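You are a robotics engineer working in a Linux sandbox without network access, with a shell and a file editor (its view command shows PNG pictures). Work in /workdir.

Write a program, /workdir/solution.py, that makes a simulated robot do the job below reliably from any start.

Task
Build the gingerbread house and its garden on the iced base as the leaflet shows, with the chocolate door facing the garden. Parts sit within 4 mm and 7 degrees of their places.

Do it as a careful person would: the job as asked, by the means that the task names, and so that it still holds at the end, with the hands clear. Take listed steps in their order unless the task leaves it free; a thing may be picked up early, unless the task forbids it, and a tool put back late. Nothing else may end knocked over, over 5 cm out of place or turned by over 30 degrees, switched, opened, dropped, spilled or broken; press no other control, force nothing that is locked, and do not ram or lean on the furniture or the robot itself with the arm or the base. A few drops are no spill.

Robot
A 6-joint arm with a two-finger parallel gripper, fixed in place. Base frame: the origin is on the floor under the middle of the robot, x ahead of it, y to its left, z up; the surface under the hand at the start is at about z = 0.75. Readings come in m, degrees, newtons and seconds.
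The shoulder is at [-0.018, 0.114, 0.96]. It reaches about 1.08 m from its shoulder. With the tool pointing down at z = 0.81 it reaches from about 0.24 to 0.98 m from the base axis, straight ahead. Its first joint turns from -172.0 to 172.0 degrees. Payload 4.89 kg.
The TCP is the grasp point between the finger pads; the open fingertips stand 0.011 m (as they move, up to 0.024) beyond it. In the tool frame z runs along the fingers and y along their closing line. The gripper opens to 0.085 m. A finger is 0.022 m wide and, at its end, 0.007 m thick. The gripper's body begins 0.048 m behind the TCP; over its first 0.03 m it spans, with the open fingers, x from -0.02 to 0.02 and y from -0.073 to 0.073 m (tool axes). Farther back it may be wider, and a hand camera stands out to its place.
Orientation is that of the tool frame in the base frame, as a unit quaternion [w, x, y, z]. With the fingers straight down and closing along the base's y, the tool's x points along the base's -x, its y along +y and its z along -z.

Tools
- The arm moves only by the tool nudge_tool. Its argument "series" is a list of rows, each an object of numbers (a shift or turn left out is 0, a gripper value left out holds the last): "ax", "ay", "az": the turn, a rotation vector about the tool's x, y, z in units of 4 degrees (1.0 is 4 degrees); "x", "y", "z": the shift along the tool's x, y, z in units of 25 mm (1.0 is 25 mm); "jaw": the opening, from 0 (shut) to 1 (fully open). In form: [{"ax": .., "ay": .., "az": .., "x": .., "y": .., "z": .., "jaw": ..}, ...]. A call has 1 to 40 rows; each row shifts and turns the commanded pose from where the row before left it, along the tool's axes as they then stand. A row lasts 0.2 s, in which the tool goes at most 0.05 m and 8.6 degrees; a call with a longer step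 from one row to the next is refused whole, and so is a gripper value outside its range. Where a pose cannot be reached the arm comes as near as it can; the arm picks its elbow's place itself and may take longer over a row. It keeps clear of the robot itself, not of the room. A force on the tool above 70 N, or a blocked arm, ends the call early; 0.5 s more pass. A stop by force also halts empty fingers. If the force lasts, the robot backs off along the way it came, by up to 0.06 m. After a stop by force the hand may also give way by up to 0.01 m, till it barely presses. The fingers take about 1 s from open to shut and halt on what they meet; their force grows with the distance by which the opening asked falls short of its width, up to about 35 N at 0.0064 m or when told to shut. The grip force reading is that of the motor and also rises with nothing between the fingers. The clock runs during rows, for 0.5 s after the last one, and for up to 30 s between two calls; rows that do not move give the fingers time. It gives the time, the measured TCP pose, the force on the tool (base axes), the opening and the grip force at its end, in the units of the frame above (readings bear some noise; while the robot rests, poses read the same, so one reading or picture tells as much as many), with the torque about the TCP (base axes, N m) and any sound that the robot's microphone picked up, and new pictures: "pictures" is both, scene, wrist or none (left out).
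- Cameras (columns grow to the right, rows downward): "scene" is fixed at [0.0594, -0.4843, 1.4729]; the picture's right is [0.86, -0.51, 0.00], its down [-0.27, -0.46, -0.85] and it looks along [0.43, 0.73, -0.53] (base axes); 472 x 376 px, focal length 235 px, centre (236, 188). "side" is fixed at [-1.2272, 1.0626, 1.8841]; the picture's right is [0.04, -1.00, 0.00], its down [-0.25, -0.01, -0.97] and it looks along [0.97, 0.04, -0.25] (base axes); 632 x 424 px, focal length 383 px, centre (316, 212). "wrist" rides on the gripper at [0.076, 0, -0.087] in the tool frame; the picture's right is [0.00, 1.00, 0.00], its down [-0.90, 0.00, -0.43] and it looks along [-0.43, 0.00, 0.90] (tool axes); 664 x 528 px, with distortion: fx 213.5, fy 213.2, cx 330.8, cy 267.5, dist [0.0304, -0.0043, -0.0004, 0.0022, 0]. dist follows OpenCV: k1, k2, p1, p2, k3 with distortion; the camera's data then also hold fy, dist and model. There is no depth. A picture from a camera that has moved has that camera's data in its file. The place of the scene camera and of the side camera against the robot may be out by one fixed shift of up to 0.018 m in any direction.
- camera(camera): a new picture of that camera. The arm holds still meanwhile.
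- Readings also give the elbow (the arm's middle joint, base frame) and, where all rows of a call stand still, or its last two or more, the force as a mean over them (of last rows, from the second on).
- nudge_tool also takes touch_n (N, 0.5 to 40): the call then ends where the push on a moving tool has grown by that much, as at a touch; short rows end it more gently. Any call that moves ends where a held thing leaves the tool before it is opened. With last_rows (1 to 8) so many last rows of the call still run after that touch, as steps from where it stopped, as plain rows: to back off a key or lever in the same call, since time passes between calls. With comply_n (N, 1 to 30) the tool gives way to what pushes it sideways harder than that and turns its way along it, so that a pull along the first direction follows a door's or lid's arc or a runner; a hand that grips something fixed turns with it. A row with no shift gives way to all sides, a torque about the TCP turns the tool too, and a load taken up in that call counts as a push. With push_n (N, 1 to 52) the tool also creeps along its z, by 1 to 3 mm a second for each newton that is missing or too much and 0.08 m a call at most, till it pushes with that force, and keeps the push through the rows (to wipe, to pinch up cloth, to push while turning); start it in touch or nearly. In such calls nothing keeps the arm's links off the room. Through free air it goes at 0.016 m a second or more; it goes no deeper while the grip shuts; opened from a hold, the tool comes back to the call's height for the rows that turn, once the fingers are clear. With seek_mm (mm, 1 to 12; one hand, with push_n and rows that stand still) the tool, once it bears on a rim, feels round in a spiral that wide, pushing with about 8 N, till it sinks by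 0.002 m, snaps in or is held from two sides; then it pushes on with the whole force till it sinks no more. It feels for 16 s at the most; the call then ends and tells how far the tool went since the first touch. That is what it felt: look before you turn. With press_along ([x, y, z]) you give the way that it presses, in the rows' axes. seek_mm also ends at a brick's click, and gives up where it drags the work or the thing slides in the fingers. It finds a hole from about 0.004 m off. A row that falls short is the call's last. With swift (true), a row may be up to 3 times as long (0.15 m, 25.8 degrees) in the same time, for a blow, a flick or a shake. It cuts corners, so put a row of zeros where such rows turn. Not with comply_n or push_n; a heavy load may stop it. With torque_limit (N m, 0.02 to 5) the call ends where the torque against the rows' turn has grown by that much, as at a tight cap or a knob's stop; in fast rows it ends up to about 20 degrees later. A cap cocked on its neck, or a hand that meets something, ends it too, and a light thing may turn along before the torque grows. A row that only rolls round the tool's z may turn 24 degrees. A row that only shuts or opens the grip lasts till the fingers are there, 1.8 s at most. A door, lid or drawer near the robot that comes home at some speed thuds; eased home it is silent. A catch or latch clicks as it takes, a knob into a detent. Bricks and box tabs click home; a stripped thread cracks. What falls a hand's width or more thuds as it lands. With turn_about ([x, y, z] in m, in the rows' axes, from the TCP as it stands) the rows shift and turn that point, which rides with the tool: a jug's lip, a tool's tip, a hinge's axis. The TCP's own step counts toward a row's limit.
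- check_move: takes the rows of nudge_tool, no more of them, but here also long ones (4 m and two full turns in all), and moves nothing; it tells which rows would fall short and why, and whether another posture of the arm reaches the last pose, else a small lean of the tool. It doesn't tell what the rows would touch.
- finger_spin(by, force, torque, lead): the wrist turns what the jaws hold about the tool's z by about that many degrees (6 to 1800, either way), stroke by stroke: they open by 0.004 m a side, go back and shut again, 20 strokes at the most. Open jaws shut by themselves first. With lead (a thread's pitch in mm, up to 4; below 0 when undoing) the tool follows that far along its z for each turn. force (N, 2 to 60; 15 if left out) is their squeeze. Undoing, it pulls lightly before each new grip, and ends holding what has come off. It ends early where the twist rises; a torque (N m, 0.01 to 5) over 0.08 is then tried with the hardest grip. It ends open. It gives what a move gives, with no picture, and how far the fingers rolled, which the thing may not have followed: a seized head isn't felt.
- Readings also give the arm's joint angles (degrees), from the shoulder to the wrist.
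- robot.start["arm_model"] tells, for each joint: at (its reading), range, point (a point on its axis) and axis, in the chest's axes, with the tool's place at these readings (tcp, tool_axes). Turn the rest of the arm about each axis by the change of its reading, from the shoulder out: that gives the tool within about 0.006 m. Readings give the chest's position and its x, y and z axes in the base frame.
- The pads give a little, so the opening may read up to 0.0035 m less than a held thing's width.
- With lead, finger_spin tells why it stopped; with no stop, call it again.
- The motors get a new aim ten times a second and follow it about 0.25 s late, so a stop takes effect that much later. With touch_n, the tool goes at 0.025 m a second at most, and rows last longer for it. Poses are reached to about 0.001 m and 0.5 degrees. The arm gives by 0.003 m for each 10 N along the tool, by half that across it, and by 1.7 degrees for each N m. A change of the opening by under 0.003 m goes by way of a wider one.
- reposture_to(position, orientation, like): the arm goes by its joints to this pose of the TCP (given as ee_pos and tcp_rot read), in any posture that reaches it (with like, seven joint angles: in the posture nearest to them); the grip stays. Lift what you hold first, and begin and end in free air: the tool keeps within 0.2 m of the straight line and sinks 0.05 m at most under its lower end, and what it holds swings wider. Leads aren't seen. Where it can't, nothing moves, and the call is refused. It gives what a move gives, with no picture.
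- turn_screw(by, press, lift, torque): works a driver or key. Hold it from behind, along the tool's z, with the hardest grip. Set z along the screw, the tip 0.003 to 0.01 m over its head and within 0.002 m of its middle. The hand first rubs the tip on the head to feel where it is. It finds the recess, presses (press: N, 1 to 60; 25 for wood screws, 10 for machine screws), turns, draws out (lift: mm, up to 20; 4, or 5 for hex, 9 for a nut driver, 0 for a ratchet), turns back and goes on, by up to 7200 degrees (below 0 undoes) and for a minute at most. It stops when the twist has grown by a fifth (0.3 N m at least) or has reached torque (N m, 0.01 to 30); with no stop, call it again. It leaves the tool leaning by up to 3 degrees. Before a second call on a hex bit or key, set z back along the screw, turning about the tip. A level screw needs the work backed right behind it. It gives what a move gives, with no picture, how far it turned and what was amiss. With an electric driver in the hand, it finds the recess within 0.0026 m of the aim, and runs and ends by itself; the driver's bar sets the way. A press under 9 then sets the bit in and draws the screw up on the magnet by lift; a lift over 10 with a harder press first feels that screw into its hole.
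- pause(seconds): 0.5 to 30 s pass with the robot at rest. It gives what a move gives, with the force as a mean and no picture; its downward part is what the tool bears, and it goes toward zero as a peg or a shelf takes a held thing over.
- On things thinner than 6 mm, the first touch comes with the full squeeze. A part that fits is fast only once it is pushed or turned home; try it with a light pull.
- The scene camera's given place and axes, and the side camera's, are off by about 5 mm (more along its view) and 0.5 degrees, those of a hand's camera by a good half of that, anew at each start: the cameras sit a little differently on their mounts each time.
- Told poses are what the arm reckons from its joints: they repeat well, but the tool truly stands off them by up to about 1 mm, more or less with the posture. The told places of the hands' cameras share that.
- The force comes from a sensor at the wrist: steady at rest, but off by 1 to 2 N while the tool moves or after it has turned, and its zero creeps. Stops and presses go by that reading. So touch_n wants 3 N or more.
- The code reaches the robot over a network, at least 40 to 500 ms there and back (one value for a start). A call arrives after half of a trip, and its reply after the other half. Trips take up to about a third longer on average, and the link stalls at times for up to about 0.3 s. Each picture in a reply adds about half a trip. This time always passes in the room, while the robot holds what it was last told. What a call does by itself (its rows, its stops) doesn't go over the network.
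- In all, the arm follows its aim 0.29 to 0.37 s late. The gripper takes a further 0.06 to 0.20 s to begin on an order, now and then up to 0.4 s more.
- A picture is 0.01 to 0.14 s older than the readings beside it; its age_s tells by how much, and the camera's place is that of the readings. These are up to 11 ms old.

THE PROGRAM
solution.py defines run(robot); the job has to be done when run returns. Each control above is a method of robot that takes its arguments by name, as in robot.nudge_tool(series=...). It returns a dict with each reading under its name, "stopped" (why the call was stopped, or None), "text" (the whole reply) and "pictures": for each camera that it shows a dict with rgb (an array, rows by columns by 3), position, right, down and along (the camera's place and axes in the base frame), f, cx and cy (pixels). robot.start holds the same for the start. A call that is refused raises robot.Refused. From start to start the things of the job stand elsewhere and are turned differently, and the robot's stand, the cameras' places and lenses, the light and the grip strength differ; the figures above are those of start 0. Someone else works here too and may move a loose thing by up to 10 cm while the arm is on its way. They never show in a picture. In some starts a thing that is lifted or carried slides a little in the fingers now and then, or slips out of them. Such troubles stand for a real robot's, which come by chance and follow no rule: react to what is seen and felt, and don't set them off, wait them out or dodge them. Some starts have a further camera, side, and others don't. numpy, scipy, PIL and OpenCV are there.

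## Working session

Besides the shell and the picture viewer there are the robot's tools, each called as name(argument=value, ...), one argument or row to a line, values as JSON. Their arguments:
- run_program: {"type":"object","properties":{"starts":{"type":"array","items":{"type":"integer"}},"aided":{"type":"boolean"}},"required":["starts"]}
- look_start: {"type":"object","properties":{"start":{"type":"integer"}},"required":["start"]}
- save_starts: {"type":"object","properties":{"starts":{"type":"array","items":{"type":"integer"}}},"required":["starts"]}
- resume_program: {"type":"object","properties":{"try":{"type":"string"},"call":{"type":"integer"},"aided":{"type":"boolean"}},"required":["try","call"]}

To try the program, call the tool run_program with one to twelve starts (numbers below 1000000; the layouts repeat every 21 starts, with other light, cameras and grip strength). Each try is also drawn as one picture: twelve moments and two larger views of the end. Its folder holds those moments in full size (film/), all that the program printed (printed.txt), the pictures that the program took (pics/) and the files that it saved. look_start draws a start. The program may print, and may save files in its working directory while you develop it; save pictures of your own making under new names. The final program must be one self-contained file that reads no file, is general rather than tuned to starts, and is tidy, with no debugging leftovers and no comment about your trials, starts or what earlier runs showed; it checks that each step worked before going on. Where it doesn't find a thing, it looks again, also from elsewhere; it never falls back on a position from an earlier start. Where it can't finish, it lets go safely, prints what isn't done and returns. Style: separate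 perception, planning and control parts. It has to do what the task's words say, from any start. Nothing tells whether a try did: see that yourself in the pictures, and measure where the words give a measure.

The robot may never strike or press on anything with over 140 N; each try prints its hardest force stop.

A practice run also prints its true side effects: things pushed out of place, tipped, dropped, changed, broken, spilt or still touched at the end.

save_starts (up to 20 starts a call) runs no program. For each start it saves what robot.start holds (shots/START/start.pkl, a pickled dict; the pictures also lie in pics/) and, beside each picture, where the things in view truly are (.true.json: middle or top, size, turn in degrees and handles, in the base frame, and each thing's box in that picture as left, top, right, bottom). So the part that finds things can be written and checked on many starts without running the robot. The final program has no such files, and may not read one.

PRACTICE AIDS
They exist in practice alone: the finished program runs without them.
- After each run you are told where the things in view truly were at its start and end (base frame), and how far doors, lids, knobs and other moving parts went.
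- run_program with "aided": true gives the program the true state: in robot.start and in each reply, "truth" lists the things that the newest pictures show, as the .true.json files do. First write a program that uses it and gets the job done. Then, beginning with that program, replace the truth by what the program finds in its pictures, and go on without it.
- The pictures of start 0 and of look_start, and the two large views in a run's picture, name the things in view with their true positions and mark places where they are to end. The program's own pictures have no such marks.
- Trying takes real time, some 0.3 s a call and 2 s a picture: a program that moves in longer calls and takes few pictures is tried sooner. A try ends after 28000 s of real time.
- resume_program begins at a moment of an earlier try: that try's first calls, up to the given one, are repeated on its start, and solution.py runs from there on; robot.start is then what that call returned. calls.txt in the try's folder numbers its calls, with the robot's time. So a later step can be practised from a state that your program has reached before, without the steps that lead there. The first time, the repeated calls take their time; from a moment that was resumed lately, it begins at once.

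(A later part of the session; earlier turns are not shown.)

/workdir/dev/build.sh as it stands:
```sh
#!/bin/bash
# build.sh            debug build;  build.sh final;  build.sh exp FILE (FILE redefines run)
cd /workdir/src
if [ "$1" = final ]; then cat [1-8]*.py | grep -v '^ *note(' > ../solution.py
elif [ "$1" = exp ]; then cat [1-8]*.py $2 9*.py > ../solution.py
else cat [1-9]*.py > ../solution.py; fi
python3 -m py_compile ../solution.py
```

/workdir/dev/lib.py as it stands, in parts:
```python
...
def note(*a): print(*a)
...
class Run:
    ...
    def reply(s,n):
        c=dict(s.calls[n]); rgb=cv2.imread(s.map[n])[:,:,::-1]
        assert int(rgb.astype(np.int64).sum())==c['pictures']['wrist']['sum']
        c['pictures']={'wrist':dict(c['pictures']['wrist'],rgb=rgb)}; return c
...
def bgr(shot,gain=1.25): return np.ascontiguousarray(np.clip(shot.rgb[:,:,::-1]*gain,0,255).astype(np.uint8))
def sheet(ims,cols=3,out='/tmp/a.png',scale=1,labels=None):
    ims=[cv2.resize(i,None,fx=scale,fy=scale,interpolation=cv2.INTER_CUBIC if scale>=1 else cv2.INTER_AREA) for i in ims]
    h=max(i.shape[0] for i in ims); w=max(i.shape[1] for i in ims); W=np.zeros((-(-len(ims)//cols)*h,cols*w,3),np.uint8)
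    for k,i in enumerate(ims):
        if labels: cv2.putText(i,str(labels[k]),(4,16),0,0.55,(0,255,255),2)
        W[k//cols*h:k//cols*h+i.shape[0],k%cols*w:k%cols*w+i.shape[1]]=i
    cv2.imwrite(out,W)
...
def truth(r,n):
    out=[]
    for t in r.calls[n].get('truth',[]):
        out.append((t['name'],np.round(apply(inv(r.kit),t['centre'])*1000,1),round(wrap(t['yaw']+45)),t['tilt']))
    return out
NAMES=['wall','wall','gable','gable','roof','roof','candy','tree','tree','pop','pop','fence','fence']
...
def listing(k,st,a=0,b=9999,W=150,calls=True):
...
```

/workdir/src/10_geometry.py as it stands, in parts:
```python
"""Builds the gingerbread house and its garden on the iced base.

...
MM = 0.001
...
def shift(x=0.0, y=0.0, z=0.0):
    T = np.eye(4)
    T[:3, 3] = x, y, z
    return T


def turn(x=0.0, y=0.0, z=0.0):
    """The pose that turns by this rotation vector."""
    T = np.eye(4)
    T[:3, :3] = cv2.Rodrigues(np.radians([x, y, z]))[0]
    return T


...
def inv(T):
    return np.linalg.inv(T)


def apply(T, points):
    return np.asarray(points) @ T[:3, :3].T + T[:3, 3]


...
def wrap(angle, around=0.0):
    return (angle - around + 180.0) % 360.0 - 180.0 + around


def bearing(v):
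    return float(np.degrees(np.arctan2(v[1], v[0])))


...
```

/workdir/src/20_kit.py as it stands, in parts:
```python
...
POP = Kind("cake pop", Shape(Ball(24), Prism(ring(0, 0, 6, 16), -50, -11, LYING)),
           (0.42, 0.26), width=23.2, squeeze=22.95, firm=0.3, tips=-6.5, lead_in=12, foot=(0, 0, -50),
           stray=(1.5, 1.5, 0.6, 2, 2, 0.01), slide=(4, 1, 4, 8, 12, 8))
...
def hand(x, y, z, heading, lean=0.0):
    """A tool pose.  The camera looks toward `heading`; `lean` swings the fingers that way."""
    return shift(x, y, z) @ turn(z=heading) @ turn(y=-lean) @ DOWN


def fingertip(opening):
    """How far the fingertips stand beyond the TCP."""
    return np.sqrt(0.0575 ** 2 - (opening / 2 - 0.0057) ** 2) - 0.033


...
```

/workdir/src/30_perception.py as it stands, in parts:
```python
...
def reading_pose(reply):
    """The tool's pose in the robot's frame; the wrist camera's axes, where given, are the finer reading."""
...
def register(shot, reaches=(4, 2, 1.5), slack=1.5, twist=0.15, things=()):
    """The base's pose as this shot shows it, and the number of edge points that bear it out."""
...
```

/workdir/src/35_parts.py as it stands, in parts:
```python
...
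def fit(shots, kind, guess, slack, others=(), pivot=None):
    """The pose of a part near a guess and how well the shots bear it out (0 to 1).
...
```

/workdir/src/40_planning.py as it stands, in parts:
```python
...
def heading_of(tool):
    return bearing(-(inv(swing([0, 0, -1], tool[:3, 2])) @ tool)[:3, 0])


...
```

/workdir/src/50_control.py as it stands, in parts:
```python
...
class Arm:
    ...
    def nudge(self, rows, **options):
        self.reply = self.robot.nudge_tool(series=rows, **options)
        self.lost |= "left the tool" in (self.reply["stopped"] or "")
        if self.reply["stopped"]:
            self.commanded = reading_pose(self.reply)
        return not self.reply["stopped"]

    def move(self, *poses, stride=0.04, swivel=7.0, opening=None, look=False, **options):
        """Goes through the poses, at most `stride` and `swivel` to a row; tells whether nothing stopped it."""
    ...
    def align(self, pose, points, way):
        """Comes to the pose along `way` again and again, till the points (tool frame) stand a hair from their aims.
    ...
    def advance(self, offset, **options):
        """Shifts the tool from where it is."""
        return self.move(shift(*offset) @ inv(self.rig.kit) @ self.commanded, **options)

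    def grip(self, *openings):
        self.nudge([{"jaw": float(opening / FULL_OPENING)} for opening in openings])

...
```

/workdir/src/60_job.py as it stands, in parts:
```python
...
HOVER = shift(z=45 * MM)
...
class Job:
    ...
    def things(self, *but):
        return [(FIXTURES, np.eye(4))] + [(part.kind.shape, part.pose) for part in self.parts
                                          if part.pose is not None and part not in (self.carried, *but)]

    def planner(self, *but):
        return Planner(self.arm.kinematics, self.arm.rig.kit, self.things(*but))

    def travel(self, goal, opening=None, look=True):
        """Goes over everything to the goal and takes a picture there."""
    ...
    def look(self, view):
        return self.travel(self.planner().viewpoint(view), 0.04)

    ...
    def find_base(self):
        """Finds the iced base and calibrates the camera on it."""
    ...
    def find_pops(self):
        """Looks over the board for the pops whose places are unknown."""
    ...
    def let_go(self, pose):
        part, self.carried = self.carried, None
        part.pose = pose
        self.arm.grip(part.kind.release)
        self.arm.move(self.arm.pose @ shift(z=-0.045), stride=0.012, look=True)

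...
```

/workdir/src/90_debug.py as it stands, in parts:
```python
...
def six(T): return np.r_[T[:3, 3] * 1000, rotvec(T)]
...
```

```bash
cd /workdir; ls runs | head -4; ls runs/00[1-4]*/pics | head -60 | tr '\n' ' '; python3 - <<'E'
import cv2,glob,numpy as np
fs=sorted(glob.glob('/workdir/runs/00[1-2]*/pics/*wrist.png'))[:24]
ims=[cv2.putText(cv2.resize(cv2.imread(f),None,fx=.33,fy=.33,interpolation=cv2.INTER_AREA),f.split('/')[-3][:3]+f.split('/')[-3][9:]+'/'+f.split('/')[-1][:3],(3,14),0,.5,(0,255,255),1) for f in fs]
while len(ims)%6: ims.append(ims[0]*0)
cv2.imwrite('/tmp/a.png',np.vstack([np.hstack(ims[i:i+6]) for i in range(0,len(ims),6)]))
E
```

```text
002_start20
003_start0
004_start0
005_start0
runs/002_start20/pics: 000_scene.json 000_scene.png 000_side.json 000_side.png 000_wrist.json 000_wrist.png  runs/003_start0/pics: 000_scene.json 000_scene.png 000_side.json 000_side.png 000_wrist.json 000_wrist.png 003_wrist.json 003_wrist.png 007_wrist.json 007_wrist.png 010_wrist.json 010_wrist.png 014_wrist.json 014_wrist.png 018_wrist.json 018_wrist.png 021_wrist.json 021_wrist.png 025_wrist.json 025_wrist.png  runs/004_start0/pics: 000_scene.json 000_scene.png 000_side.json 000_side.png 000_wrist.json 000_wrist.png 002_wrist.json 002_wrist.png 005_wrist.json 005_wrist.png 007_wrist.json 007_wrist.png 009_wrist.json 009_wrist.png 012_wrist.json 012_wrist.png 014_wrist.json 014_wrist.png 016_wrist.json 016_wrist.png 019_wrist.json 019_wrist.png 021_wrist.json 021_wrist.png 024_wrist.json 024_wrist.png 026_wrist.json 026_wrist.png 029_wrist.json 
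```

View /tmp/a.png

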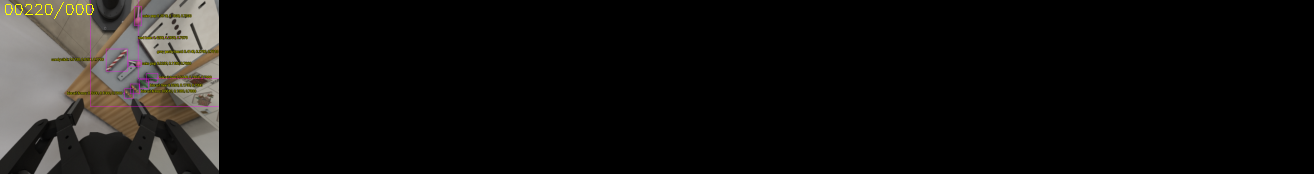

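```bash
cd /workdir; python3 - <<'E'
import cv2,glob,numpy as np
fs=sorted(glob.glob('/workdir/runs/003*/pics/*wrist.png'))[1:]
ims=[cv2.putText(cv2.resize(cv2.imread(f),None,fx=.33,fy=.33,interpolation=cv2.INTER_AREA),f.split('/')[-1][:3],(3,14),0,.5,(0,255,255),1) for f in fs]
while len(ims)%4: ims.append(ims[0]*0)
cv2.imwrite('/tmp/a.png',np.vstack([np.hstack(ims[i:i+4]) for i in range(0,len(ims),4)]))
E
```

```text
(no output)
```

View /tmp/a.png

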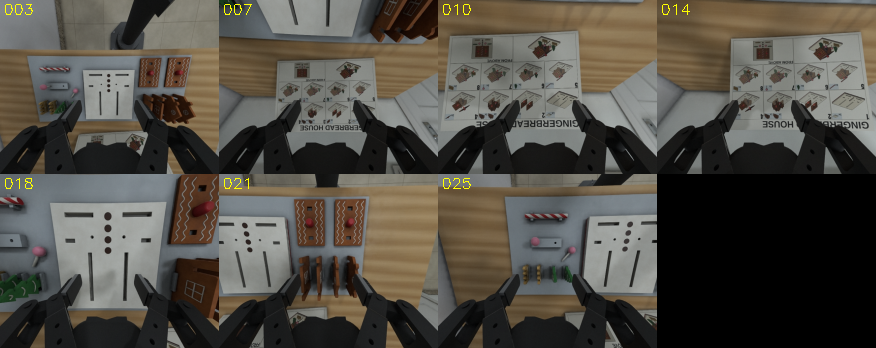

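```bash
cd /workdir; python3 - <<'E'
import cv2
im=cv2.imread('runs/003_start0/pics/010_wrist.png')[85:400,10:450]
im=cv2.resize(im[::-1,::-1],None,fx=2.6,fy=2.6,interpolation=cv2.INTER_CUBIC)
cv2.imwrite('/tmp/a.png',cv2.convertScaleAbs(im,alpha=1.6))
E
```

```text
(no output)
```

View /tmp/a.png

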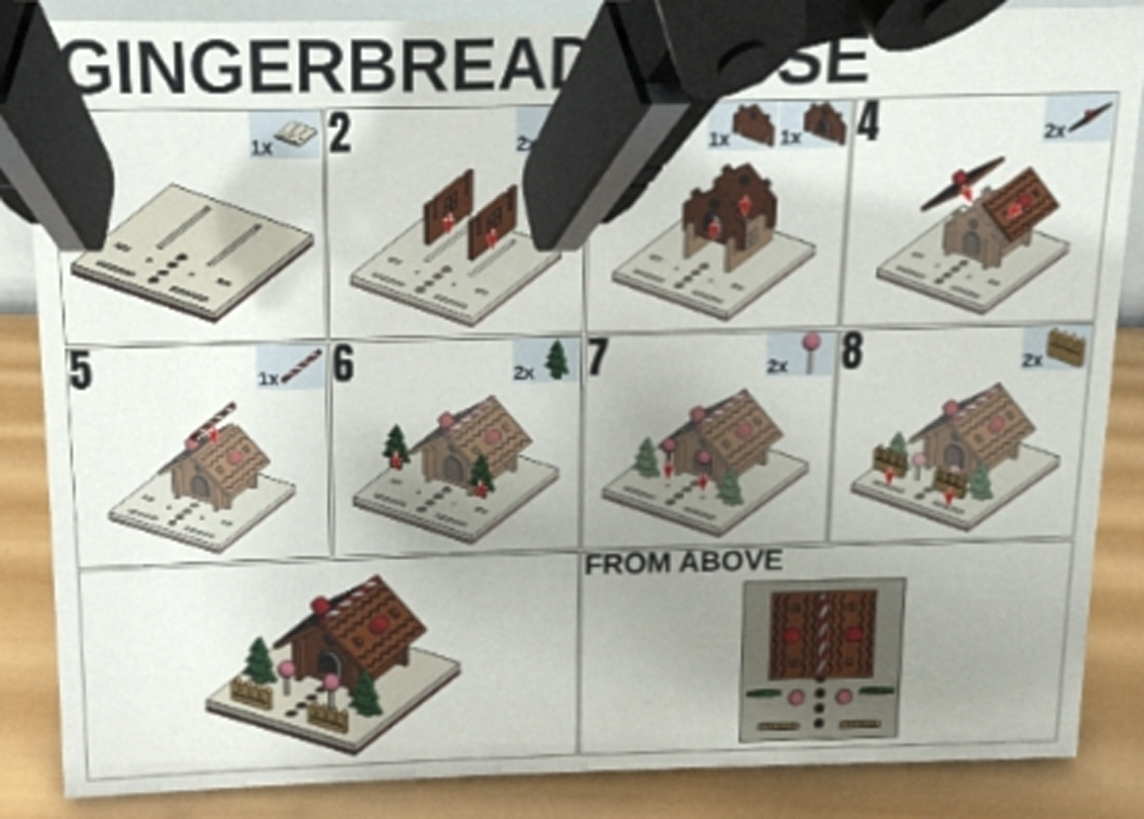

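```bash
cd /workdir/dev && cat >> lib.py <<'E'
def jumps(k,st,tol=1.5):
    """truth entries that appear at a new place while not carried"""
    r=Run(k,st); known=[]
    for n,c in r.calls.items():
        if not c.get('truth') or not c['pictures']: continue
        tool=(inv(r.kit)@reading_pose(c))[:3,3]*1000
        for name,p,yaw,tilt in truth(r,n):
            if any(a==name and np.linalg.norm(p-q)<tol for a,q in known): continue
            new=sum(a==name for a,q in known)>=(2 if any(w in name for w in('wall','roof','tree','pop','fence')) else 1)
            if c['carried'] is not None and NAMES[c['carried']] in name and np.linalg.norm(p-tool)<70: continue
            known.append((name,p))
            if new or 'pop' in name: print(f'  #{n} t{c["time"]}',name,p,yaw,tilt)
E
cat > /tmp/t.py <<'E'
from lib import *
for st in range(100,106):
    print('##',st); jumps(20,st)
E
python3 - < /tmp/t.py | sed -E 's/  +/ /g; s/gingerbread //; s/biscuit //; s/0 / /g; s/0\]/]/' | grep -v "wall \[ *-\?4[1-4]\.[0-9] *\(3[89]\|4[01]\)\|gable \[ *-\?[01]\.[0-9] \|tree \[ *-\?8[4-7]" | cut -c1-70 | paste - - | column -t -s$'\t'
```

```text
bash: column: command not found
```

```bash
cd /workdir/dev && python3 - < /tmp/t.py | sed -E 's/  +/ /g; s/gingerbread //; s/biscuit //; s/0 / /g; s/0\]/]/' | grep -v "wall \[ *-\?4[1-4]\.[0-9] *\(3[89]\|4[01]\)\|gable \[ *-\?[01]\.[0-9] \|tree \[ *-\?8[4-7]\|roof panel \[ *-\?4" | cut -c1-70 | paste - - 
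```

```text
## 100	 #1 t3.7 cake pop [151.4 -57.7 -9.8] 51 79
 #1 t3.7 cake pop [ 115.2 -172.9 -10.8] 124 76	 #151 t350.2 candy stick [ 1.0 39.4 108.2] -18 90
## 101	 #1 t3.2 cake pop [163.0 -63.0 -10.1] 157 79
 #1 t3.2 cake pop [279.7 -49.4 14.9] -18 0	 #77 t172.2 door gable [-212.7 54.3 -2.1] -89 90
 #115 t258.8 plain gable [-2.0 81.6 54.9] -18 3	 #178 t400.6 roof panel [ 51.1 40.0 76.9] -166 38
 #197 t436.2 roof panel [ 53.2 40.7 75.9] -165 38	 #215 t468.1 roof panel [ 54.6 39.3 74.9] -162 39
 #277 t591. roof panel [ 57.4 39.3 76.9] -164 42	 #277 t591. plain gable [ 3.6 81.6 53.9] -18 4
 #306 t654.7 candy stick [ 3.0 37.0 97.9] 123 110	 #357 t770.4 cake pop [-42.1 -60.6 7.9] 48 79
 #383 t827.7 candy stick [ 3.0 35.6 96.9] 109 111	 #392 t850.6 cake pop [ 26.6 -78.2 7.9] 173 79
 #407 t885.3 fence [ -61.1 -103.8 10.9] -18 0	 #421 t917.6 candy stick [ 2.3 34.9 94.9] 106 117
 #423 t921.1 fence [ 62.7 -102.9 10.9]  0	## 102
 #1 t3.8 cake pop [ 112.3 -174.0 -10.6] 176 76	 #1 t3.8 cake pop [172.5 108.1 -9.6] -93 79
 #122 t302.6 candy stick [ -0.0 38.9 108.4] -18 90	 #171 t413.9 cake pop [-184.0 -95.4 -9.6] -44 79
 #20 t495.7 cake pop [-51.0 -38.9 8.4] -142 79	 #214 t536. cake pop [ 48.0 -84.2 8.4] -141 77
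 #241 t593. fence [ -62.3 -103.9 11.4]  0	 #254 t625.1 cake pop [ 48.0 -84.2 6.4] -141 78
 #282 t683.9 cake pop [ 49.4 -88.4 11.4] -157 61	 #283 t686.1 cake pop [ 50.1 -84.9 8.4] -139 77
 #29 t703.3 fence [ 320.3 46.5 4.4] -9 0	 #308 t739.4 fence [ -61.6 -101.8 11.4]  0
 #339 t802.8 cake pop [ 50.8 -88.4 9.4] -148 68	 #34 t804.9 cake pop [ 52.9 -84.9 8.4] -132 77
 #34 t804.9 cake pop [-51.7 -36.8 8.4] -14 79	 #346 t820.4 fence [ 319.6 38.7 4.4] -91 0
 #358 t841. candy stick [ 0.7 41.0 108.4] -18 90	 #37 t866.1 cake pop [ 55.0 -85.6 7.4] -129 77
 #395 t919.3 cake pop [ 53.6 -92.7 10.4] 163 59	 #395 t919.3 iced base [-0.8 1.4 -8.6]  0
 #403 t937.7 cake pop [ 50.8 -92.7 7.4] 179 75	 #418 t969. candy stick [ -0.0 43.1 108.4] -18 90
 #425 t985.4 fence [ 319.6 41.5 4.4] -89 0	## 103
 #1 t4.5 cake pop [163.0 -77.5 -9.5] -78 79	 #1 t4.5 cake pop [ 172.3 -167.3 -9.5] -129 79
 #101 t229.6 roof panel [-194.7 -112.9 -3.5] -18 0	 #453 t903.2 cake pop [ 36.5 -69.7 8.5] -174 79
 #50 t1004.9 fence [ 275.4 53.4 4.5] -9 0	 #555 t1116.1 fence [ 274.7 51.3 4.5] -9 0
 #571 t1148.3 fence [ -61.8 -103.0 11.5]  0	 #588 t1182.8 cake pop [ 37.2 -67.6 8.5] -174 79
 #618 t1244.6 fence [ 61.9 -102.2 11.5]  0	## 104
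 #1 t3.9 cake pop [192.0 -56.4 -9.1] -15 79	 #1 t3.9 cake pop [ 81.1 -188.7 -12.1] 132 70
 #8 t195.9 cake pop [ 79.6 -187.3 -12.1] 131 70	 #417 t851. cake pop [ 34.3 -60.1 20.9] 122 7
 #457 t936.4 fence [ -61.2 -103.3 11.9]  0	 #503 t1032.6 fence [ 62.6 -102.5 11.9]  0
## 105	 #1 t4.1 cake pop [175.7 -10.2 -9.8] -39 79
 #1 t4.1 cake pop [280.4 -49.7 15.2] -18 0	 #67 t167.3 plain gable [-177.9 67.2 43.2] -131 0
 #107 t260.3 wall [ 45.5 39.2 25.2] -9 5	 #107 t260.3 door gable [10.9 -4.0 79.2] -2 4
 #113 t271.2 door gable [ 9.5 -4.0 77.2] -2 3	 #113 t271.2 cake pop [177.1 -11.6 -9.8] -39 79
 #121 t286.2 iced base [ 0.3 -1.9 -9.8]  0	 #128 t300. door gable [ 9.5 -5.4 76.2] -1 3
 #129 t302.9 door gable [10.9 -5.4 77.2] -1 3	 #136 t315. wall [ 42.7 36.3 23.2] -9 0
 #147 t335.6 wall [ 39.9 34.9 20.2] -9 6	 #147 t335.6 door gable [ 7.4 -7.5 72.2] -1 5
 #147 t335.6 wall [-45.0 36.3 23.2] -9 3	 #147 t335.6 iced base [-0.4 -4.0 -9.8]  0
 #148 t338.6 door gable [ 9.5 -6.8 74.2] -1 6	 #151 t345. wall [ 41.3 37.8 21.2] -9 4
 #151 t345. wall [-43.6 36.3 24.2] -9 1	 #152 t347.8 wall [ 41.3 36.3 21.2] -9 3
 #152 t347.8 door gable [10.9 -6.8 75.2]  8	 #16 t362.8 door gable [ 8.1 -6.8 75.2]  7
 #162 t371.8 wall [ 42.7 34.9 21.2] -9 0	 #162 t371.8 roof panel [ 50.5 35.6 71.2] 167 40
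 #169 t387.5 wall [-42.1 36.3 23.2] -9 1	 #169 t387.5 plain gable [-108.7 94.2 -1.8] -98 90
 #174 t398.1 door gable [ 2.4 -8.2 46.2] -1 2	 #174 t398.1 roof panel [ 54.0 34.9 70.2] 166 40
 #175 t400.9 roof panel [ 54.0 36.4 70.2] 165 40	 #188 t427.4 wall [ 44.8 35.6 21.2] -9 3
 #20 t458.2 roof panel [ 55.4 34.9 69.2] 166 40	 #20 t458.2 wall [-40.0 35.6 23.2] -9 4
 #204 t468.2 door gable [ 2.5 -9.7 46.2] -1 2	 #207 t477. roof panel [-290.2 -92.0 -3.8] 179 0
```

```bash
cd /workdir && cat > /tmp/exp1.py <<'E'

def stick_hold(alpha, depth, margin=1.0):
    s, c = np.sin(np.radians(alpha)), np.cos(np.radians(alpha))
    off = 11.6 + margin
    return shift(-(11 + off) * MM, 0, fingertip(6 * MM) - (depth + off * c) / s * MM) @ turn(y=180 + alpha)

def run(robot):
    job = Job(robot); arm = job.arm
    job.find_base(); job.find_pops()
    for i in (9, 10):
        part = job.parts[i]
        if part.pose is None: continue
        pl = job.planner(part)
        lying = part.pose[2, 2] < 0.9
        opts = []
        for alpha in (40, 45, 35, 50, 55):
            for depth in (4.5, 3.5):
                held = stick_hold(alpha, depth)
                for roll in range(0, 360, 3):
                    tool = part.pose @ turn(z=roll) @ inv(held)
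                    if lying and (abs(tool[2, 1]) > 0.03 or tool[2, 2] > -0.5): continue
                    if not lying and roll % 15: continue
                    room = pl.room(tool, 0.016)
                    opts.append((-min(room, 4), len(opts), room, alpha, depth, tool, held))
        opts.sort(key=lambda o: o[:2])
        _, _, room, alpha, depth, grasp, held = opts[0]
        note("pop", i, lying, room, alpha, depth)
        if room <= 0: continue
        shot = job.travel(grasp @ shift(z=-0.05), 0.04)
        pose, support = fit([shot], POP, part.pose, POP.stray, job.things(part))
        note("fit", six(inv(part.pose) @ pose), support)
        grasp = pose @ inv(part.pose) @ grasp; part.pose = pose
        arm.move(grasp @ shift(z=-0.04), opening=0.016)
        arm.move(grasp, stride=0.005, touch_n=4, look=True)
        for ask in (6.0, 4.0, 2.0, 0) if i == 9 else (3,):
            arm.grip(0.012, ask * MM)
            note("ask", ask, arm.opening, arm.reply["gripper_force"])
        job.carried = part; job.held = inv(arm.pose) @ pose; job.held[1, 3] = 0
        arm.move(shift(z=0.02) @ grasp, stride=0.005, look=True)
        seats = sorted(part.seats, key=lambda s: abs(wrap(heading_of(s @ inv(job.held)) - 90)))
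        seat = seats[0]
        job.travel(shift(z=0.035) @ seat @ inv(job.held), look=True)
        arm.move(shift(z=0.017) @ seat @ inv(job.held), stride=0.01, look=True)
        shot = arm.shot()
        base, count = register(shot, things=[*job.things()[1:], (POP.shape, shot.tool @ job.held)])
        note("register", six(base), count)
        for x, y in [(0, 0), (1, 0), (-1, 0), (0, 1), (0, -1), (1, 1), (-1, -1), (1, -1), (-1, 1)]:
            aim = shift(x * MM, y * MM, 0.0145) @ base @ seat
            arm.align(aim @ inv(job.held), apply(job.held, POP.feet), np.array([0, 0, -1.0]))
            arm.advance([0, 0, -0.012], stride=0.0015, touch_n=3, look=True)
            d = (inv(seat) @ arm.pose @ job.held)[2, 3]
            note("down", x, y, d * 1000)
            if d < 0.008: break
            arm.advance([0, 0, 0.005], look=True)
        job.let_go(seat)
    job.look(hand(0, -0.1, 0.1, 90, 30))
E
dev/build.sh exp /tmp/exp1.py
```

```text
(no output)
```

run_program(
  starts=[2,7],
  aided=true,
)

```text
start 2: the program ran to its end; ended at 113 s after 41 calls; force stops 0; side effects: house pop0 broken; picture: runs/021_start2/film.png
truly, at the start (base frame, m): gingerbread wall middle [0.445, 0.424, 0.794], turned -135.0 degrees; door gable middle [0.377, 0.492, 0.808], turned -135.0 degrees; roof panel middle [0.318, 0.318, 0.772], turned 135.0 degrees; biscuit tree middle [0.7, 0.17, 0.799], turned -135.0 degrees; biscuit fence middle [0.767, 0.103, 0.78], turned -135.0 degrees; cake pop middle [0.636, 0.109, 0.766], turned 72.0 degrees; gingerbread wall middle [0.414, 0.456, 0.794], turned -135.0 degrees; plain gable middle [0.343, 0.527, 0.808], turned -135.0 degrees; roof panel middle [0.23, 0.407, 0.772], turned 135.0 degrees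; biscuit tree middle [0.732, 0.138, 0.799], turned -135.0 degrees; biscuit fence middle [0.799, 0.071, 0.78], turned -135.0 degrees; cake pop middle [0.696, 0.025, 0.791], turned 135.0 degrees; candy stick middle [0.619, -0.011, 0.77], turned 45.0 degrees; iced base middle [0.534, 0.258, 0.767], turned -45.0 degrees; grey pastry board middle [0.52, 0.244, 0.761], turned -45.0 degrees
truly, at the end (base frame, m): gingerbread wall middle [0.445, 0.424, 0.794], turned -135.0 degrees; door gable middle [0.377, 0.492, 0.808], turned -135.0 degrees; roof panel middle [0.318, 0.318, 0.772], turned 135.0 degrees; biscuit tree middle [0.7, 0.17, 0.799], turned -135.0 degrees; biscuit fence middle [0.767, 0.102, 0.78], turned -135.0 degrees; cake pop middle [0.638, 0.11, 0.765], turned 52.0 degrees; gingerbread wall middle [0.414, 0.456, 0.794], turned -135.0 degrees; plain gable middle [0.343, 0.527, 0.808], turned -135.0 degrees; roof panel middle [0.23, 0.407, 0.772], turned 135.0 degrees; biscuit tree middle [0.732, 0.138, 0.799], turned -135.0 degrees; biscuit fence middle [0.799, 0.071, 0.78], turned -135.0 degrees; cake pop middle [0.69, 0.022, 0.796], turned 120.0 degrees; candy stick middle [0.619, -0.011, 0.77], turned 45.0 degrees; grey pastry board middle [0.52, 0.244, 0.761], turned -45.0 degrees; iced base middle [0.534, 0.258, 0.767], turned -45.0 degrees; gingerbread leaflet middle [0.727, 0.504, 0.883], turned -44.0 degrees

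start 7: the program crashed; ended at 62 s after 20 calls; force stops 0; side effects: house pop0 broken; picture: runs/021_start7/film.png
truly, at the start (base frame, m): gingerbread wall middle [0.41, 0.389, 0.794], turned -135.0 degrees; door gable middle [0.342, 0.457, 0.808], turned -135.0 degrees; roof panel middle [0.283, 0.283, 0.772], turned 135.0 degrees; biscuit tree middle [0.665, 0.134, 0.799], turned -135.0 degrees; biscuit fence middle [0.732, 0.067, 0.78], turned -135.0 degrees; cake pop middle [0.645, 0.066, 0.766], turned -153.0 degrees; gingerbread wall middle [0.378, 0.421, 0.794], turned -135.0 degrees; plain gable middle [0.308, 0.491, 0.808], turned -135.0 degrees; roof panel middle [0.194, 0.371, 0.772], turned 135.0 degrees; biscuit tree middle [0.697, 0.103, 0.799], turned -135.0 degrees; biscuit fence middle [0.764, 0.035, 0.78], turned -135.0 degrees; cake pop middle [0.713, 0.188, 0.766], turned -26.0 degrees; candy stick middle [0.583, -0.046, 0.77], turned 45.0 degrees; iced base middle [0.499, 0.223, 0.767], turned -45.0 degrees; grey pastry board middle [0.484, 0.209, 0.761], turned -45.0 degrees
truly, at the end (base frame, m): gingerbread wall middle [0.41, 0.389, 0.794], turned -135.0 degrees; door gable middle [0.342, 0.457, 0.808], turned -135.0 degrees; roof panel middle [0.283, 0.283, 0.772], turned 135.0 degrees; biscuit tree middle [0.665, 0.134, 0.799], turned -135.0 degrees; biscuit fence middle [0.732, 0.067, 0.78], turned -135.0 degrees; cake pop middle [0.645, 0.068, 0.763], turned -163.0 degrees; gingerbread wall middle [0.378, 0.421, 0.794], turned -135.0 degrees; plain gable middle [0.308, 0.491, 0.808], turned -135.0 degrees; roof panel middle [0.194, 0.371, 0.772], turned 135.0 degrees; biscuit tree middle [0.697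, 0.103, 0.799], turned -135.0 degrees; biscuit fence middle [0.764, 0.035, 0.78], turned -135.0 degrees; cake pop middle [0.713, 0.188, 0.766], turned -26.0 degrees; candy stick middle [0.583, -0.046, 0.77], turned 45.0 degrees; grey pastry board middle [0.484, 0.209, 0.761], turned -45.0 degrees; iced base middle [0.499, 0.223, 0.767], turned -45.0 degrees; gingerbread leaflet middle [0.698, 0.467, 0.883], turned -56.0 degrees
Traceback (most recent call last):
  File "solution.py", line 1409, in run
    try: _run(spy)
         ~~~~^^^^^
  File "solution.py", line 1356, in run
    job.travel(shift(z=0.035) @ seat @ inv(job.held), look=True)
    ~~~~~~~~~~^^^^^^^^^^^^^^^^^^^^^^^^^^^^^^^^^^^^^^^^^^^^^^^^^^
  File "solution.py", line 1090, in travel
    raise Trouble("the arm was stopped on its way")
<run_path>.Trouble: the arm was stopped on its way
```

```bash
cd /workdir/dev; cat > /tmp/t.py <<'E'
from lib import *
listing(21,2,10,99,200); print('#####'); listing(21,7,10,99,200)
E
python3 - < /tmp/t.py | grep -v "^  File\|^    " | cut -c1-200
```

```text
 #10 t33.7 n5 [321.76 -13.63 89.72] h90 l10 F[-0.9, 1.0, 1.9] w0.0403 g0.1 PIC 
pop [276.81 -53.47 40.47] (array([279.80, -50.09, 34.45]), array([ 0.20, 0.06, -0.98])) 0.906
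pop 9 True 4 40 4.5
 #11 t39.2 n14 [207.63 -18.09 49.82] h25 l39 F[-0.9, 0.2, -2.9] w0.0403 g0.0 PIC 
fit [-0.02 0.07 0.13 0.08 -0.60 -0.00] 0.926
 #12 t41.0 n3 [201.76 -20.70 42.22] h25 l38 F[-1.1, 1.0, -3.3] w0.0163 g0.0 
 #13 t43.9 n11 [179.83 -32.43 10.42] h25 l38 F[0.2, -0.3, 0.2] w0.0163 g0.1 PIC touch_n=4 
 #14 t45.4 n2 [179.83 -32.43 10.42] h25 l38 F[0.3, -0.4, 0.3] w0.0067 g0.0 
ask 6.0 0.007 0.0
 #15 t46.9 n2 [179.83 -32.43 10.42] h25 l38 F[0.3, -0.5, 0.3] w0.0045 g16.7 
ask 4.0 0.004 16.7
 #16 t48.8 n2 [180.82 -32.43 12.82] h25 l38 F[-0.2, -2.5, 5.6] w0.0045 g13.4 
ask 2.0 0.004 13.4
 #17 t50.9 n2 [180.82 -31.72 14.72] h25 l38 F[-0.6, 0.6, 4.6] w0.0 g10.3 
ask 0 0.0 10.3
 #18 t52.2 n7 [179.12 -32.71 17.02] h25 l38 F[0.3, -1.2, 1.1] w0.0 g16.1 PIC stopped in row 4: the held thing left the tool; the commanded pose is now the measured one TRUE [-3.90  2.30  0.40] tilt 82
 #19 t57.1 n19 [-38.13 -81.08 62.12] h84 l40 F[3.8, -0.5, 6.8] w0.0 g15.9 PIC TRUE [   4.40 -210.20   81.00] tilt 82 yaw 97
 #20 t58.7 n4 [-38.06 -81.29 43.42] h84 l40 F[2.7, -1.1, 7.2] w0.0 g16.2 PIC TRUE [  -6.70 -210.10   67.30] tilt 82 yaw 97
register [ 0.00 0.17 0.41 -0.06 -0.01 -0.06] 447
 #21 t60.4 n4 [-39.19 -81.01 41.12] h84 l40 F[2.4, -0.2, 7.0] w0.0 g15.8 
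 #22 t61.9 n4 [-38.20 -81.15 42.12] h84 l40 F[3.0, -0.7, 7.1] w0.0 g16.4 
  align 1 [ 0.30 0.02 0.57] 0.296
 #23 t64.8 n11 [-38.34 -81.72 30.12] h84 l40 F[0.0, 0.1, 0.3] w0.0 g16.2 PIC touch_n=3 TRUE [ -15.60 -210.40   57.50] tilt 82 yaw 97
down 0 0 3.512
 #24 t66.4 n1 [-38.34 -81.72 30.12] h84 l40 F[-0.6, -0.2, 0.0] w0.0307 g0.1 
 #25 t67.9 n6 [ -40.83 -107.95 60.32] h84 l40 F[-0.7, 0.0, -0.8] w0.0307 g0.1 PIC out of reach, approached as far as the arm can: row 4 (row 4: the arm would meet the robot's body; short by 0. 
pop 10 False 2 40 3.5
 #26 t79.1 n37 [287.40 -0.04 65.52] h-108 l35 F[-1.6, 1.0, -9.8] w0.04 g0.2 PIC 
fit [ 0.43 -0.56 0.38 0.24 0.88 0.00] 0.706
 #27 t80.8 n3 [287.96 -7.39 58.12] h-108 l35 F[-1.9, 0.9, -10.8] w0.016 g0.1 
 #28 t83.5 n10 [287.24 -30.30 25.12] h-108 l35 F[-0.6, 0.2, 1.1] w0.016 g0.2 PIC touch_n=4 
 #29 t85.1 n2 [287.53 -30.02 25.42] h-108 l35 F[1.3, 1.2, 0.5] w0.0 g9.9 
ask 3 0.0 9.9
 #30 t86.3 n7 [287.24 -29.88 30.22] h-108 l35 F[0.9, 1.2, 0.9] w0.0008 g1.0 PIC stopped in row 3: the held thing left the tool; the commanded pose is now the measured one TRUE [-0.70  0.10  6.80] tilt
 #31 t94.8 n37 [ 36.47 -78.51 60.12] h90 l40 F[1.2, -0.7, 10.7] w0.0019 g0.0 PIC TRUE [  19.30 -141.80   66.00] tilt 82 yaw 97
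 #32 t96.4 n4 [ 35.98 -79.71 42.82] h90 l40 F[1.4, -1.4, 10.7] w0.0019 g0.1 PIC TRUE [   8.20 -142.70   52.70] tilt 82 yaw 97
register [-0.23 0.07 0.20 -0.08 0.06 -0.02] 407
 #33 t98.1 n4 [ 35.41 -78.44 41.02] h90 l40 F[1.4, -1.2, 11.0] w0.0019 g0.0 
 #34 t99.7 n4 [ 35.34 -78.51 40.92] h90 l40 F[1.8, -0.8, 10.4] w0.0019 g0.0 
 #35 t101.2 n4 [ 36.19 -78.94 40.62] h90 l40 F[1.0, -0.9, 10.6] w0.0019 g0.1 
 #36 t102.7 n4 [ 35.34 -78.51 41.12] h90 l40 F[0.8, -0.9, 10.6] w0.0019 g0.2 
 #37 t104.2 n4 [ 35.91 -78.79 40.82] h90 l40 F[1.5, -0.8, 10.3] w0.0019 g0.1 
  align 4 [ 0.14 -0.16 0.02] 0.215
 #38 t107.1 n11 [ 35.91 -78.79 28.62] h90 l40 F[0.1, -0.7, 0.5] w0.0019 g0.1 PIC touch_n=3 TRUE [  -0.20 -142.70   41.30] tilt 82 yaw 97
down 0 0 2.577
 #39 t108.7 n1 [ 35.91 -78.79 28.62] h90 l40 F[0.2, -0.5, 0.2] w0.0307 g0.0 
 #40 t110.6 n6 [ 35.75 -107.64 62.42] h90 l40 F[0.6, -0.1, -0.2] w0.0307 g0.1 PIC 
 #41 t112.7 n5 [ 0.96 -99.84 100.62] h90 l30 F[-0.3, -0.8, -1.0] w0.04 g0.1 PIC 
real time 115.358 cpu 14.05 3.13.15 (main, Aug 5 2026, 12:25:43) [GCC 15.3.0]
#####
 #10 t35.4 n5 [ 137.49 119.76 89.78] h90 l10 F[1.1, 1.7, 0.9] w0.0407 g0.1 PIC 
 #11 t37.6 n5 [ 228.07 120.03 90.28] h90 l10 F[0.4, 2.2, -0.5] w0.0407 g0.0 PIC 
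pop [182.86 111.83 -13.10] (array([182.45, 108.72, -5.27]), array([-0.32, 0.92, -0.22])) 0.934
pop 9 True 2 50 4.5
 #12 t44.1 n17 [ 191.06 1.27 56.78] h162 l28 F[0.9, 3.5, 0.9] w0.0407 g0.1 PIC 
fit [ 0.04 -0.10 0.41 -0.30 0.60 -0.00] 0.887
 #13 t45.9 n3 [195.37 -1.35 47.68] h162 l27 F[0.3, 3.8, -1.0] w0.0155 g0.1 
 #14 t48.7 n10 [213.18 -6.03 12.78] h162 l27 F[0.4, 0.0, 0.3] w0.0155 g0.0 PIC touch_n=4 
 #15 t50.1 n2 [213.11 -5.96 12.78] h162 l27 F[0.8, 0.0, 0.8] w0.0056 g0.6 
ask 6.0 0.006 0.6
 #16 t51.9 n2 [213.11 -5.96 12.78] h162 l27 F[0.5, 0.3, 0.2] w0.003 g31.6 
ask 4.0 0.003 31.6
 #17 t54.5 n2 [212.97 -6.11 13.88] h162 l27 F[0.7, -0.3, 3.1] w0.0 g28.4 
ask 2.0 0.0 28.4
 #18 t56.3 n2 [212.69 -6.11 14.08] h162 l27 F[-0.1, -0.2, 3.5] w0.0 g28.2 
ask 0 0.0 28.2
 #19 t57.4 n6 [212.69 -6.25 18.38] h162 l27 F[-0.1, 0.9, 0.0] w0.0 g31.0 PIC stopped in row 3: the held thing left the tool; the commanded pose is now the measured one TRUE [-4.90 -1.40  5.60] tilt 84
 #20 t61.9 n21 [ -0.07 -69.27 59.48] h97 l41 F[0.8, -2.6, 0.8] w0.0 g30.6 PIC out of reach, approached as far as the arm can: row 17 (row 17: the arm would meet the robot's body; short by TRUE [  37.2
Traceback (most recent call last):
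 File "solution.py", line 1409, in run
  try: _run(spy)
 File "solution.py", line 1356, in run
  job.travel(shift(z=0.035) @ seat @ inv(job.held), look=True)
  ~~~~~~~~~~^^^^^^^^^^^^^^^^^^^^^^^^^^^^^^^^^^^^^^^^^^^^^^^^^^
 File "solution.py", line 1090, in travel
  raise Trouble("the arm was stopped on its way")
<run_path>.Trouble: the arm was stopped on its way

real time 66.554 cpu 9.634 3.13.15 (main, Aug 5 2026, 12:25:43) [GCC 15.3.0]
```

```bash
cd /workdir/dev; cat > /tmp/t.py <<'E'
from lib import *
a,b=Run(21,2),Run(21,7)
ims=[bgr(r.shot(n))[130:400,200:470] for r,n in ((a,11),(a,13),(a,18),(a,26),(a,28),(a,30),(b,14),(b,19))]
sheet(ims,4,scale=1.3,labels=[11,13,18,26,28,30,'b14','b19'])
E
python3 - < /tmp/t.py
```

```text
(no output)
```

View /tmp/a.png

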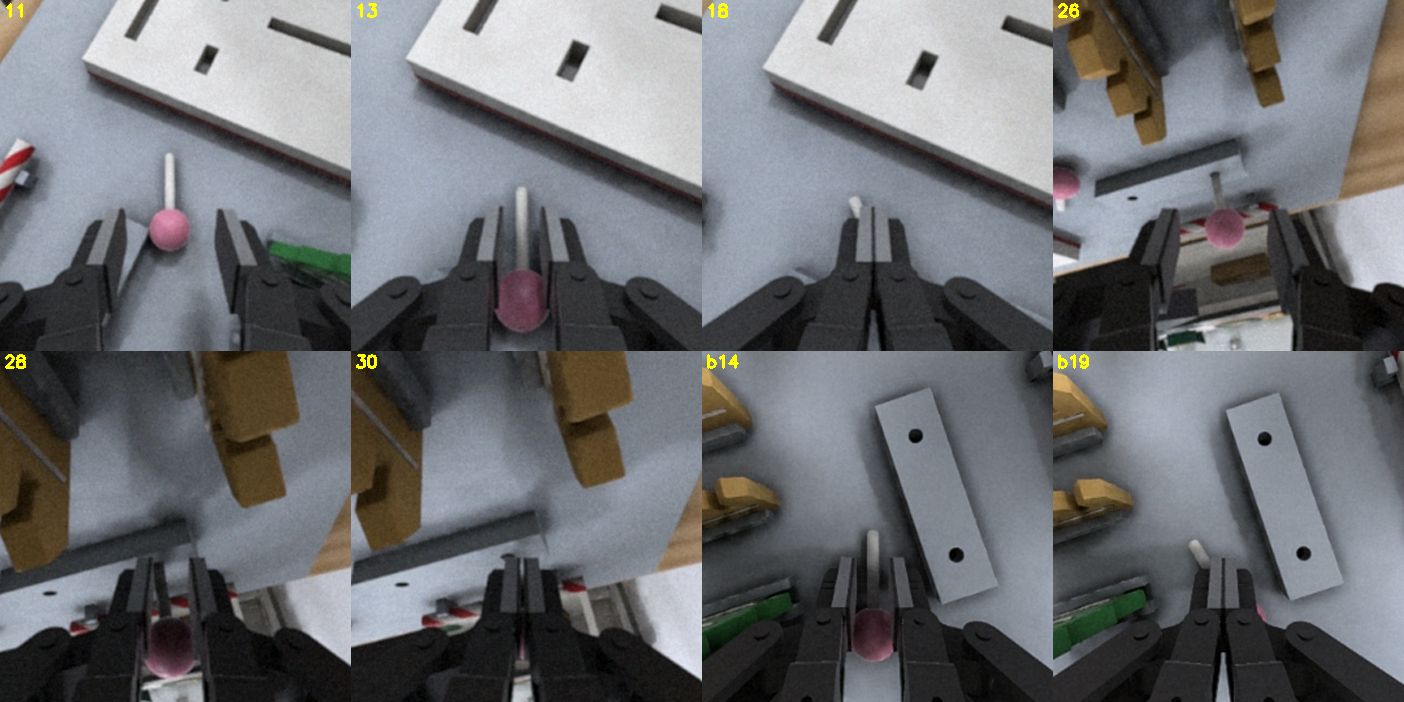

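```bash
cd /workdir && cat > /tmp/exp1.py <<'E'

def run(robot):
    job = Job(robot); arm = job.arm
    job.find_base(); job.find_pops()
    for i in (9, 10):
        part = job.parts[i]
        if part.pose is None: continue
        pl = job.planner(part)
        h = fingertip(0.023) - 0.009
        way = bearing(-part.pose[:3, 2])
        opts = [hand(*part.pose[:3, 3] + [0, 0, h], way + d) for d in (0, 180, 15, -15, 195, 165, 30, -30, 210, 150, 45, 225, -45, 135)]
        grasp = max(opts, key=lambda t: min(4, pl.room(t, 0.033)))
        shot = job.travel(HOVER @ grasp, 0.033)
        pose, support = fit([shot], POP, part.pose, POP.stray, job.things(part))
        note("fit", six(inv(part.pose) @ pose), support, pose[:3, 3])
        grasp = shift(*pose[:3, 3] - part.pose[:3, 3]) @ grasp; part.pose = pose
        arm.move(shift(z=0.038) @ grasp)
        arm.move(grasp, stride=0.005, touch_n=4, look=True)
        J = lambda w: {"jaw": w / 85}
        for ask in (24, 23.5, 23, 22.5, 22, 21.5, 21, 20, 19, 17) if i == 9 else (22.3,):
            arm.nudge([J(ask)], pictures="wrist")
            out = [(arm.opening, arm.reply["gripper_force"])]
            for k in range(3):
                arm.nudge([{}, {}]); out.append((arm.opening, arm.reply["gripper_force"]))
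            note("ask", ask, out)
            arm.nudge([J(33)], pictures="wrist")
        arm.move(HOVER @ grasp, look=True)
E
dev/build.sh exp /tmp/exp1.py
```

```text
(no output)
```

run_program(
  starts=[10,7],
  aided=true,
)

```text
start 10: the program ran to its end; ended at 138 s after 73 calls; force stops 0; side effects: none; picture: runs/022_start10/film.png
truly, at the start (base frame, m): gingerbread wall middle [0.481, 0.389, 0.794], turned -135.0 degrees; door gable middle [0.413, 0.457, 0.808], turned -135.0 degrees; roof panel middle [0.354, 0.283, 0.772], turned 135.0 degrees; biscuit tree middle [0.735, 0.134, 0.799], turned -135.0 degrees; biscuit fence middle [0.803, 0.067, 0.78], turned -135.0 degrees; cake pop middle [0.653, 0.028, 0.766], turned -129.0 degrees; gingerbread wall middle [0.449, 0.421, 0.794], turned -135.0 degrees; plain gable middle [0.378, 0.491, 0.808], turned -135.0 degrees; roof panel middle [0.265, 0.371, 0.772], turned 135.0 degrees; biscuit tree middle [0.767, 0.103, 0.799], turned -135.0 degrees; biscuit fence middle [0.834, 0.035, 0.78], turned -135.0 degrees; cake pop middle [0.582, -0.019, 0.766], turned 41.0 degrees; candy stick middle [0.654, -0.046, 0.77], turned 45.0 degrees; grey pastry board middle [0.555, 0.209, 0.761], turned -45.0 degrees; iced base middle [0.569, 0.223, 0.767], turned -45.0 degrees
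truly, at the end (base frame, m): gingerbread wall middle [0.481, 0.389, 0.794], turned -135.0 degrees; door gable middle [0.413, 0.457, 0.808], turned -135.0 degrees; roof panel middle [0.354, 0.283, 0.772], turned 135.0 degrees; biscuit tree middle [0.735, 0.134, 0.799], turned -135.0 degrees; biscuit fence middle [0.803, 0.067, 0.78], turned -135.0 degrees; cake pop middle [0.654, 0.029, 0.766], turned -129.0 degrees; gingerbread wall middle [0.449, 0.421, 0.794], turned -135.0 degrees; plain gable middle [0.378, 0.491, 0.808], turned -135.0 degrees; roof panel middle [0.265, 0.371, 0.772], turned 135.0 degrees; biscuit tree middle [0.767, 0.103, 0.799], turned -135.0 degrees; biscuit fence middle [0.834, 0.035, 0.78], turned -135.0 degrees; cake pop middle [0.582, -0.019, 0.766], turned 41.0 degrees; candy stick middle [0.654, -0.046, 0.77], turned 45.0 degrees; grey pastry board middle [0.555, 0.209, 0.761], turned -45.0 degrees; iced base middle [0.569, 0.223, 0.767], turned -45.0 degrees

start 7: the program ran to its end; ended at 137 s after 74 calls; force stops 0; side effects: house pop0 broken; picture: runs/022_start7/film.png
truly, at the start (base frame, m): gingerbread wall middle [0.41, 0.389, 0.794], turned -135.0 degrees; door gable middle [0.342, 0.457, 0.808], turned -135.0 degrees; roof panel middle [0.283, 0.283, 0.772], turned 135.0 degrees; biscuit tree middle [0.665, 0.134, 0.799], turned -135.0 degrees; biscuit fence middle [0.732, 0.067, 0.78], turned -135.0 degrees; cake pop middle [0.645, 0.066, 0.766], turned -153.0 degrees; gingerbread wall middle [0.378, 0.421, 0.794], turned -135.0 degrees; plain gable middle [0.308, 0.491, 0.808], turned -135.0 degrees; roof panel middle [0.194, 0.371, 0.772], turned 135.0 degrees; biscuit tree middle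 [0.697, 0.103, 0.799], turned -135.0 degrees; biscuit fence middle [0.764, 0.035, 0.78], turned -135.0 degrees; cake pop middle [0.713, 0.188, 0.766], turned -26.0 degrees; candy stick middle [0.583, -0.046, 0.77], turned 45.0 degrees; iced base middle [0.499, 0.223, 0.767], turned -45.0 degrees; grey pastry board middle [0.484, 0.209, 0.761], turned -45.0 degrees
truly, at the end (base frame, m): gingerbread wall middle [0.41, 0.389, 0.794], turned -135.0 degrees; door gable middle [0.342, 0.457, 0.808], turned -135.0 degrees; roof panel middle [0.283, 0.283, 0.772], turned 135.0 degrees; biscuit tree middle [0.665, 0.134, 0.799], turned -135.0 degrees; biscuit fence middle [0.732, 0.067, 0.78], turned -135.0 degrees; cake pop middle [0.64, 0.058, 0.766], turned -171.0 degrees; gingerbread wall middle [0.378, 0.421, 0.794], turned -135.0 degrees; plain gable middle [0.308, 0.491, 0.808], turned -135.0 degrees; roof panel middle [0.194, 0.371, 0.772], turned 135.0 degrees; biscuit tree middle [0.697, 0.103, 0.799], turned -135.0 degrees; biscuit fence middle [0.764, 0.035, 0.78], turned -135.0 degrees; cake pop middle [0.714, 0.187, 0.766], turned -26.0 degrees; candy stick middle [0.583, -0.046, 0.77], turned 45.0 degrees; iced base middle [0.499, 0.223, 0.767], turned -45.0 degrees; grey pastry board middle [0.484, 0.209, 0.761], turned -45.0 degrees; gingerbread leaflet middle [0.698, 0.467, 0.883], turned -56.0 degrees
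```

```bash
cd /workdir; for s in 10 7; do grep "^ask\|^fit\|left\|heard" runs/022_start$s/log.txt | cut -c1-170; done; cd dev;  cat > /tmp/t.py <<'E'
from lib import *
ims=[];L=[]
for st in (10,7):
    r=Run(22,st); ns=[n for n in r.pics if r.calls[n]['call']=='nudge_tool' and len(r.calls[n]['args']['series'])==1]
    for n in ns[:2]+ns[8:20]:
        ims.append(bgr(r.shot(n))[285:375,286:376]); L.append(round(r.calls[n]['width']*1000,1))
sheet(ims,7,scale=2.1,labels=L)
E
python3 - < /tmp/t.py
```

```text
fit [ 0.19  0.13 -0.03 -0.56 -0.15  0.00] 0.937 [ 0.18 -0.08 -0.01]
ask 24 [(0.0241, 0.1), (0.0241, 0.0), (0.0241, 0.0), (0.0241, 0.0)]
ask 23.5 [(0.0241, 0.0), (0.0241, 0.1), (0.0241, 0.0), (0.0241, 0.0)]
ask 23 [(0.0231, 0.5), (0.0231, 0.7), (0.0231, 0.2), (0.0231, 0.0)]
ask 22.5 [(0.0231, 0.5), (0.0231, 0.2), (0.0231, 0.1), (0.0231, 0.2)]
ask 22 [(0.0224, 0.6), (0.0224, 0.5), (0.0224, 0.8), (0.0224, 0.8)]
ask 21.5 [(0.022, 1.1), (0.022, 1.0), (0.022, 1.0), (0.022, 0.5)]
ask 21 [(0.0217, 1.1), (0.0217, 1.1), (0.0217, 1.4), (0.0217, 1.3)]
  #50 t98.7 n2 [178.52 -79.40   9.06] h8 l0 F[-0.3, -1.4, 0.5] w0.0206 g0.7  stopped in row 1: the held thing left the tool; the commanded pose is now the measured one
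ask 20 [(0.0199, 13.5), (0.0206, 0.7), (0.0206, 0.6), (0.0206, 0.9)]
ask 19 [(0.0196, 2.0), (0.0196, 1.6), (0.0196, 1.7), (0.0196, 2.1)]
ask 17 [(0.0189, 2.9), (0.0189, 2.7), (0.0189, 2.8), (0.0189, 3.2)]
fit [ 0.20 -0.28  0.07  0.02  0.01  0.00] 0.975 [ 0.20 -0.16 -0.01]
ask 22.3 [(0.0227, 0.7), (0.0224, 0.7), (0.0224, 1.0), (0.0224, 0.8)]
fit [ 0.32  0.08  0.13 -1.02 -0.03 -0.00] 0.933 [ 0.20 -0.00 -0.01]
ask 24 [(0.0237, 0.1), (0.0237, 0.1), (0.0237, 0.1), (0.0237, 0.0)]
ask 23.5 [(0.0237, 0.1), (0.0237, 0.1), (0.0237, 0.1), (0.0237, 0.1)]
ask 23 [(0.0233, 0.7), (0.0229, 0.5), (0.0229, 0.4), (0.0229, 0.7)]
ask 22.5 [(0.0233, 0.5), (0.0233, 0.1), (0.0233, 0.3), (0.0233, 0.2)]
ask 22 [(0.0226, 1.3), (0.0226, 0.5), (0.0226, 0.8), (0.0226, 0.7)]
ask 21.5 [(0.0218, 1.6), (0.0218, 1.6), (0.0218, 1.4), (0.0218, 0.9)]
ask 21 [(0.0211, 2.9), (0.0207, 2.5), (0.0207, 2.5), (0.0207, 2.1)]
  #50 t97.0 n1 [196.91  -0.74  10.78] h-63 l0 F[-0.6, 0.4, -1.1] w0.0204 g2.0 PIC stopped in row 1: the held thing left the tool; the commanded pose is now the measured o
ask 20 [(0.0204, 2.0), (0.0204, 0.8), (0.0204, 1.6), (0.0204, 0.9)]
ask 19 [(0.02, 2.0), (0.0196, 1.2), (0.0196, 1.5), (0.0196, 1.2)]
  #60 t110.7 n1 [196.91  -0.74  10.78] h-63 l0 F[-0.5, -0.2, -0.5] w0.0189 g4.8 PIC stopped in row 1: the held thing left the tool; the commanded pose is now the measured
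ask 17 [(0.0189, 4.8), (0.0185, 3.4), (0.0185, 3.2), (0.0185, 3.3)]
fit [ 1.54  0.55  0.02 -1.74  0.90 -0.00] 0.9 [ 0.18  0.11 -0.01]
ask 22.3 [(0.0226, 0.8), (0.0226, 0.4), (0.0226, 1.3), (0.0226, 0.1)]
```

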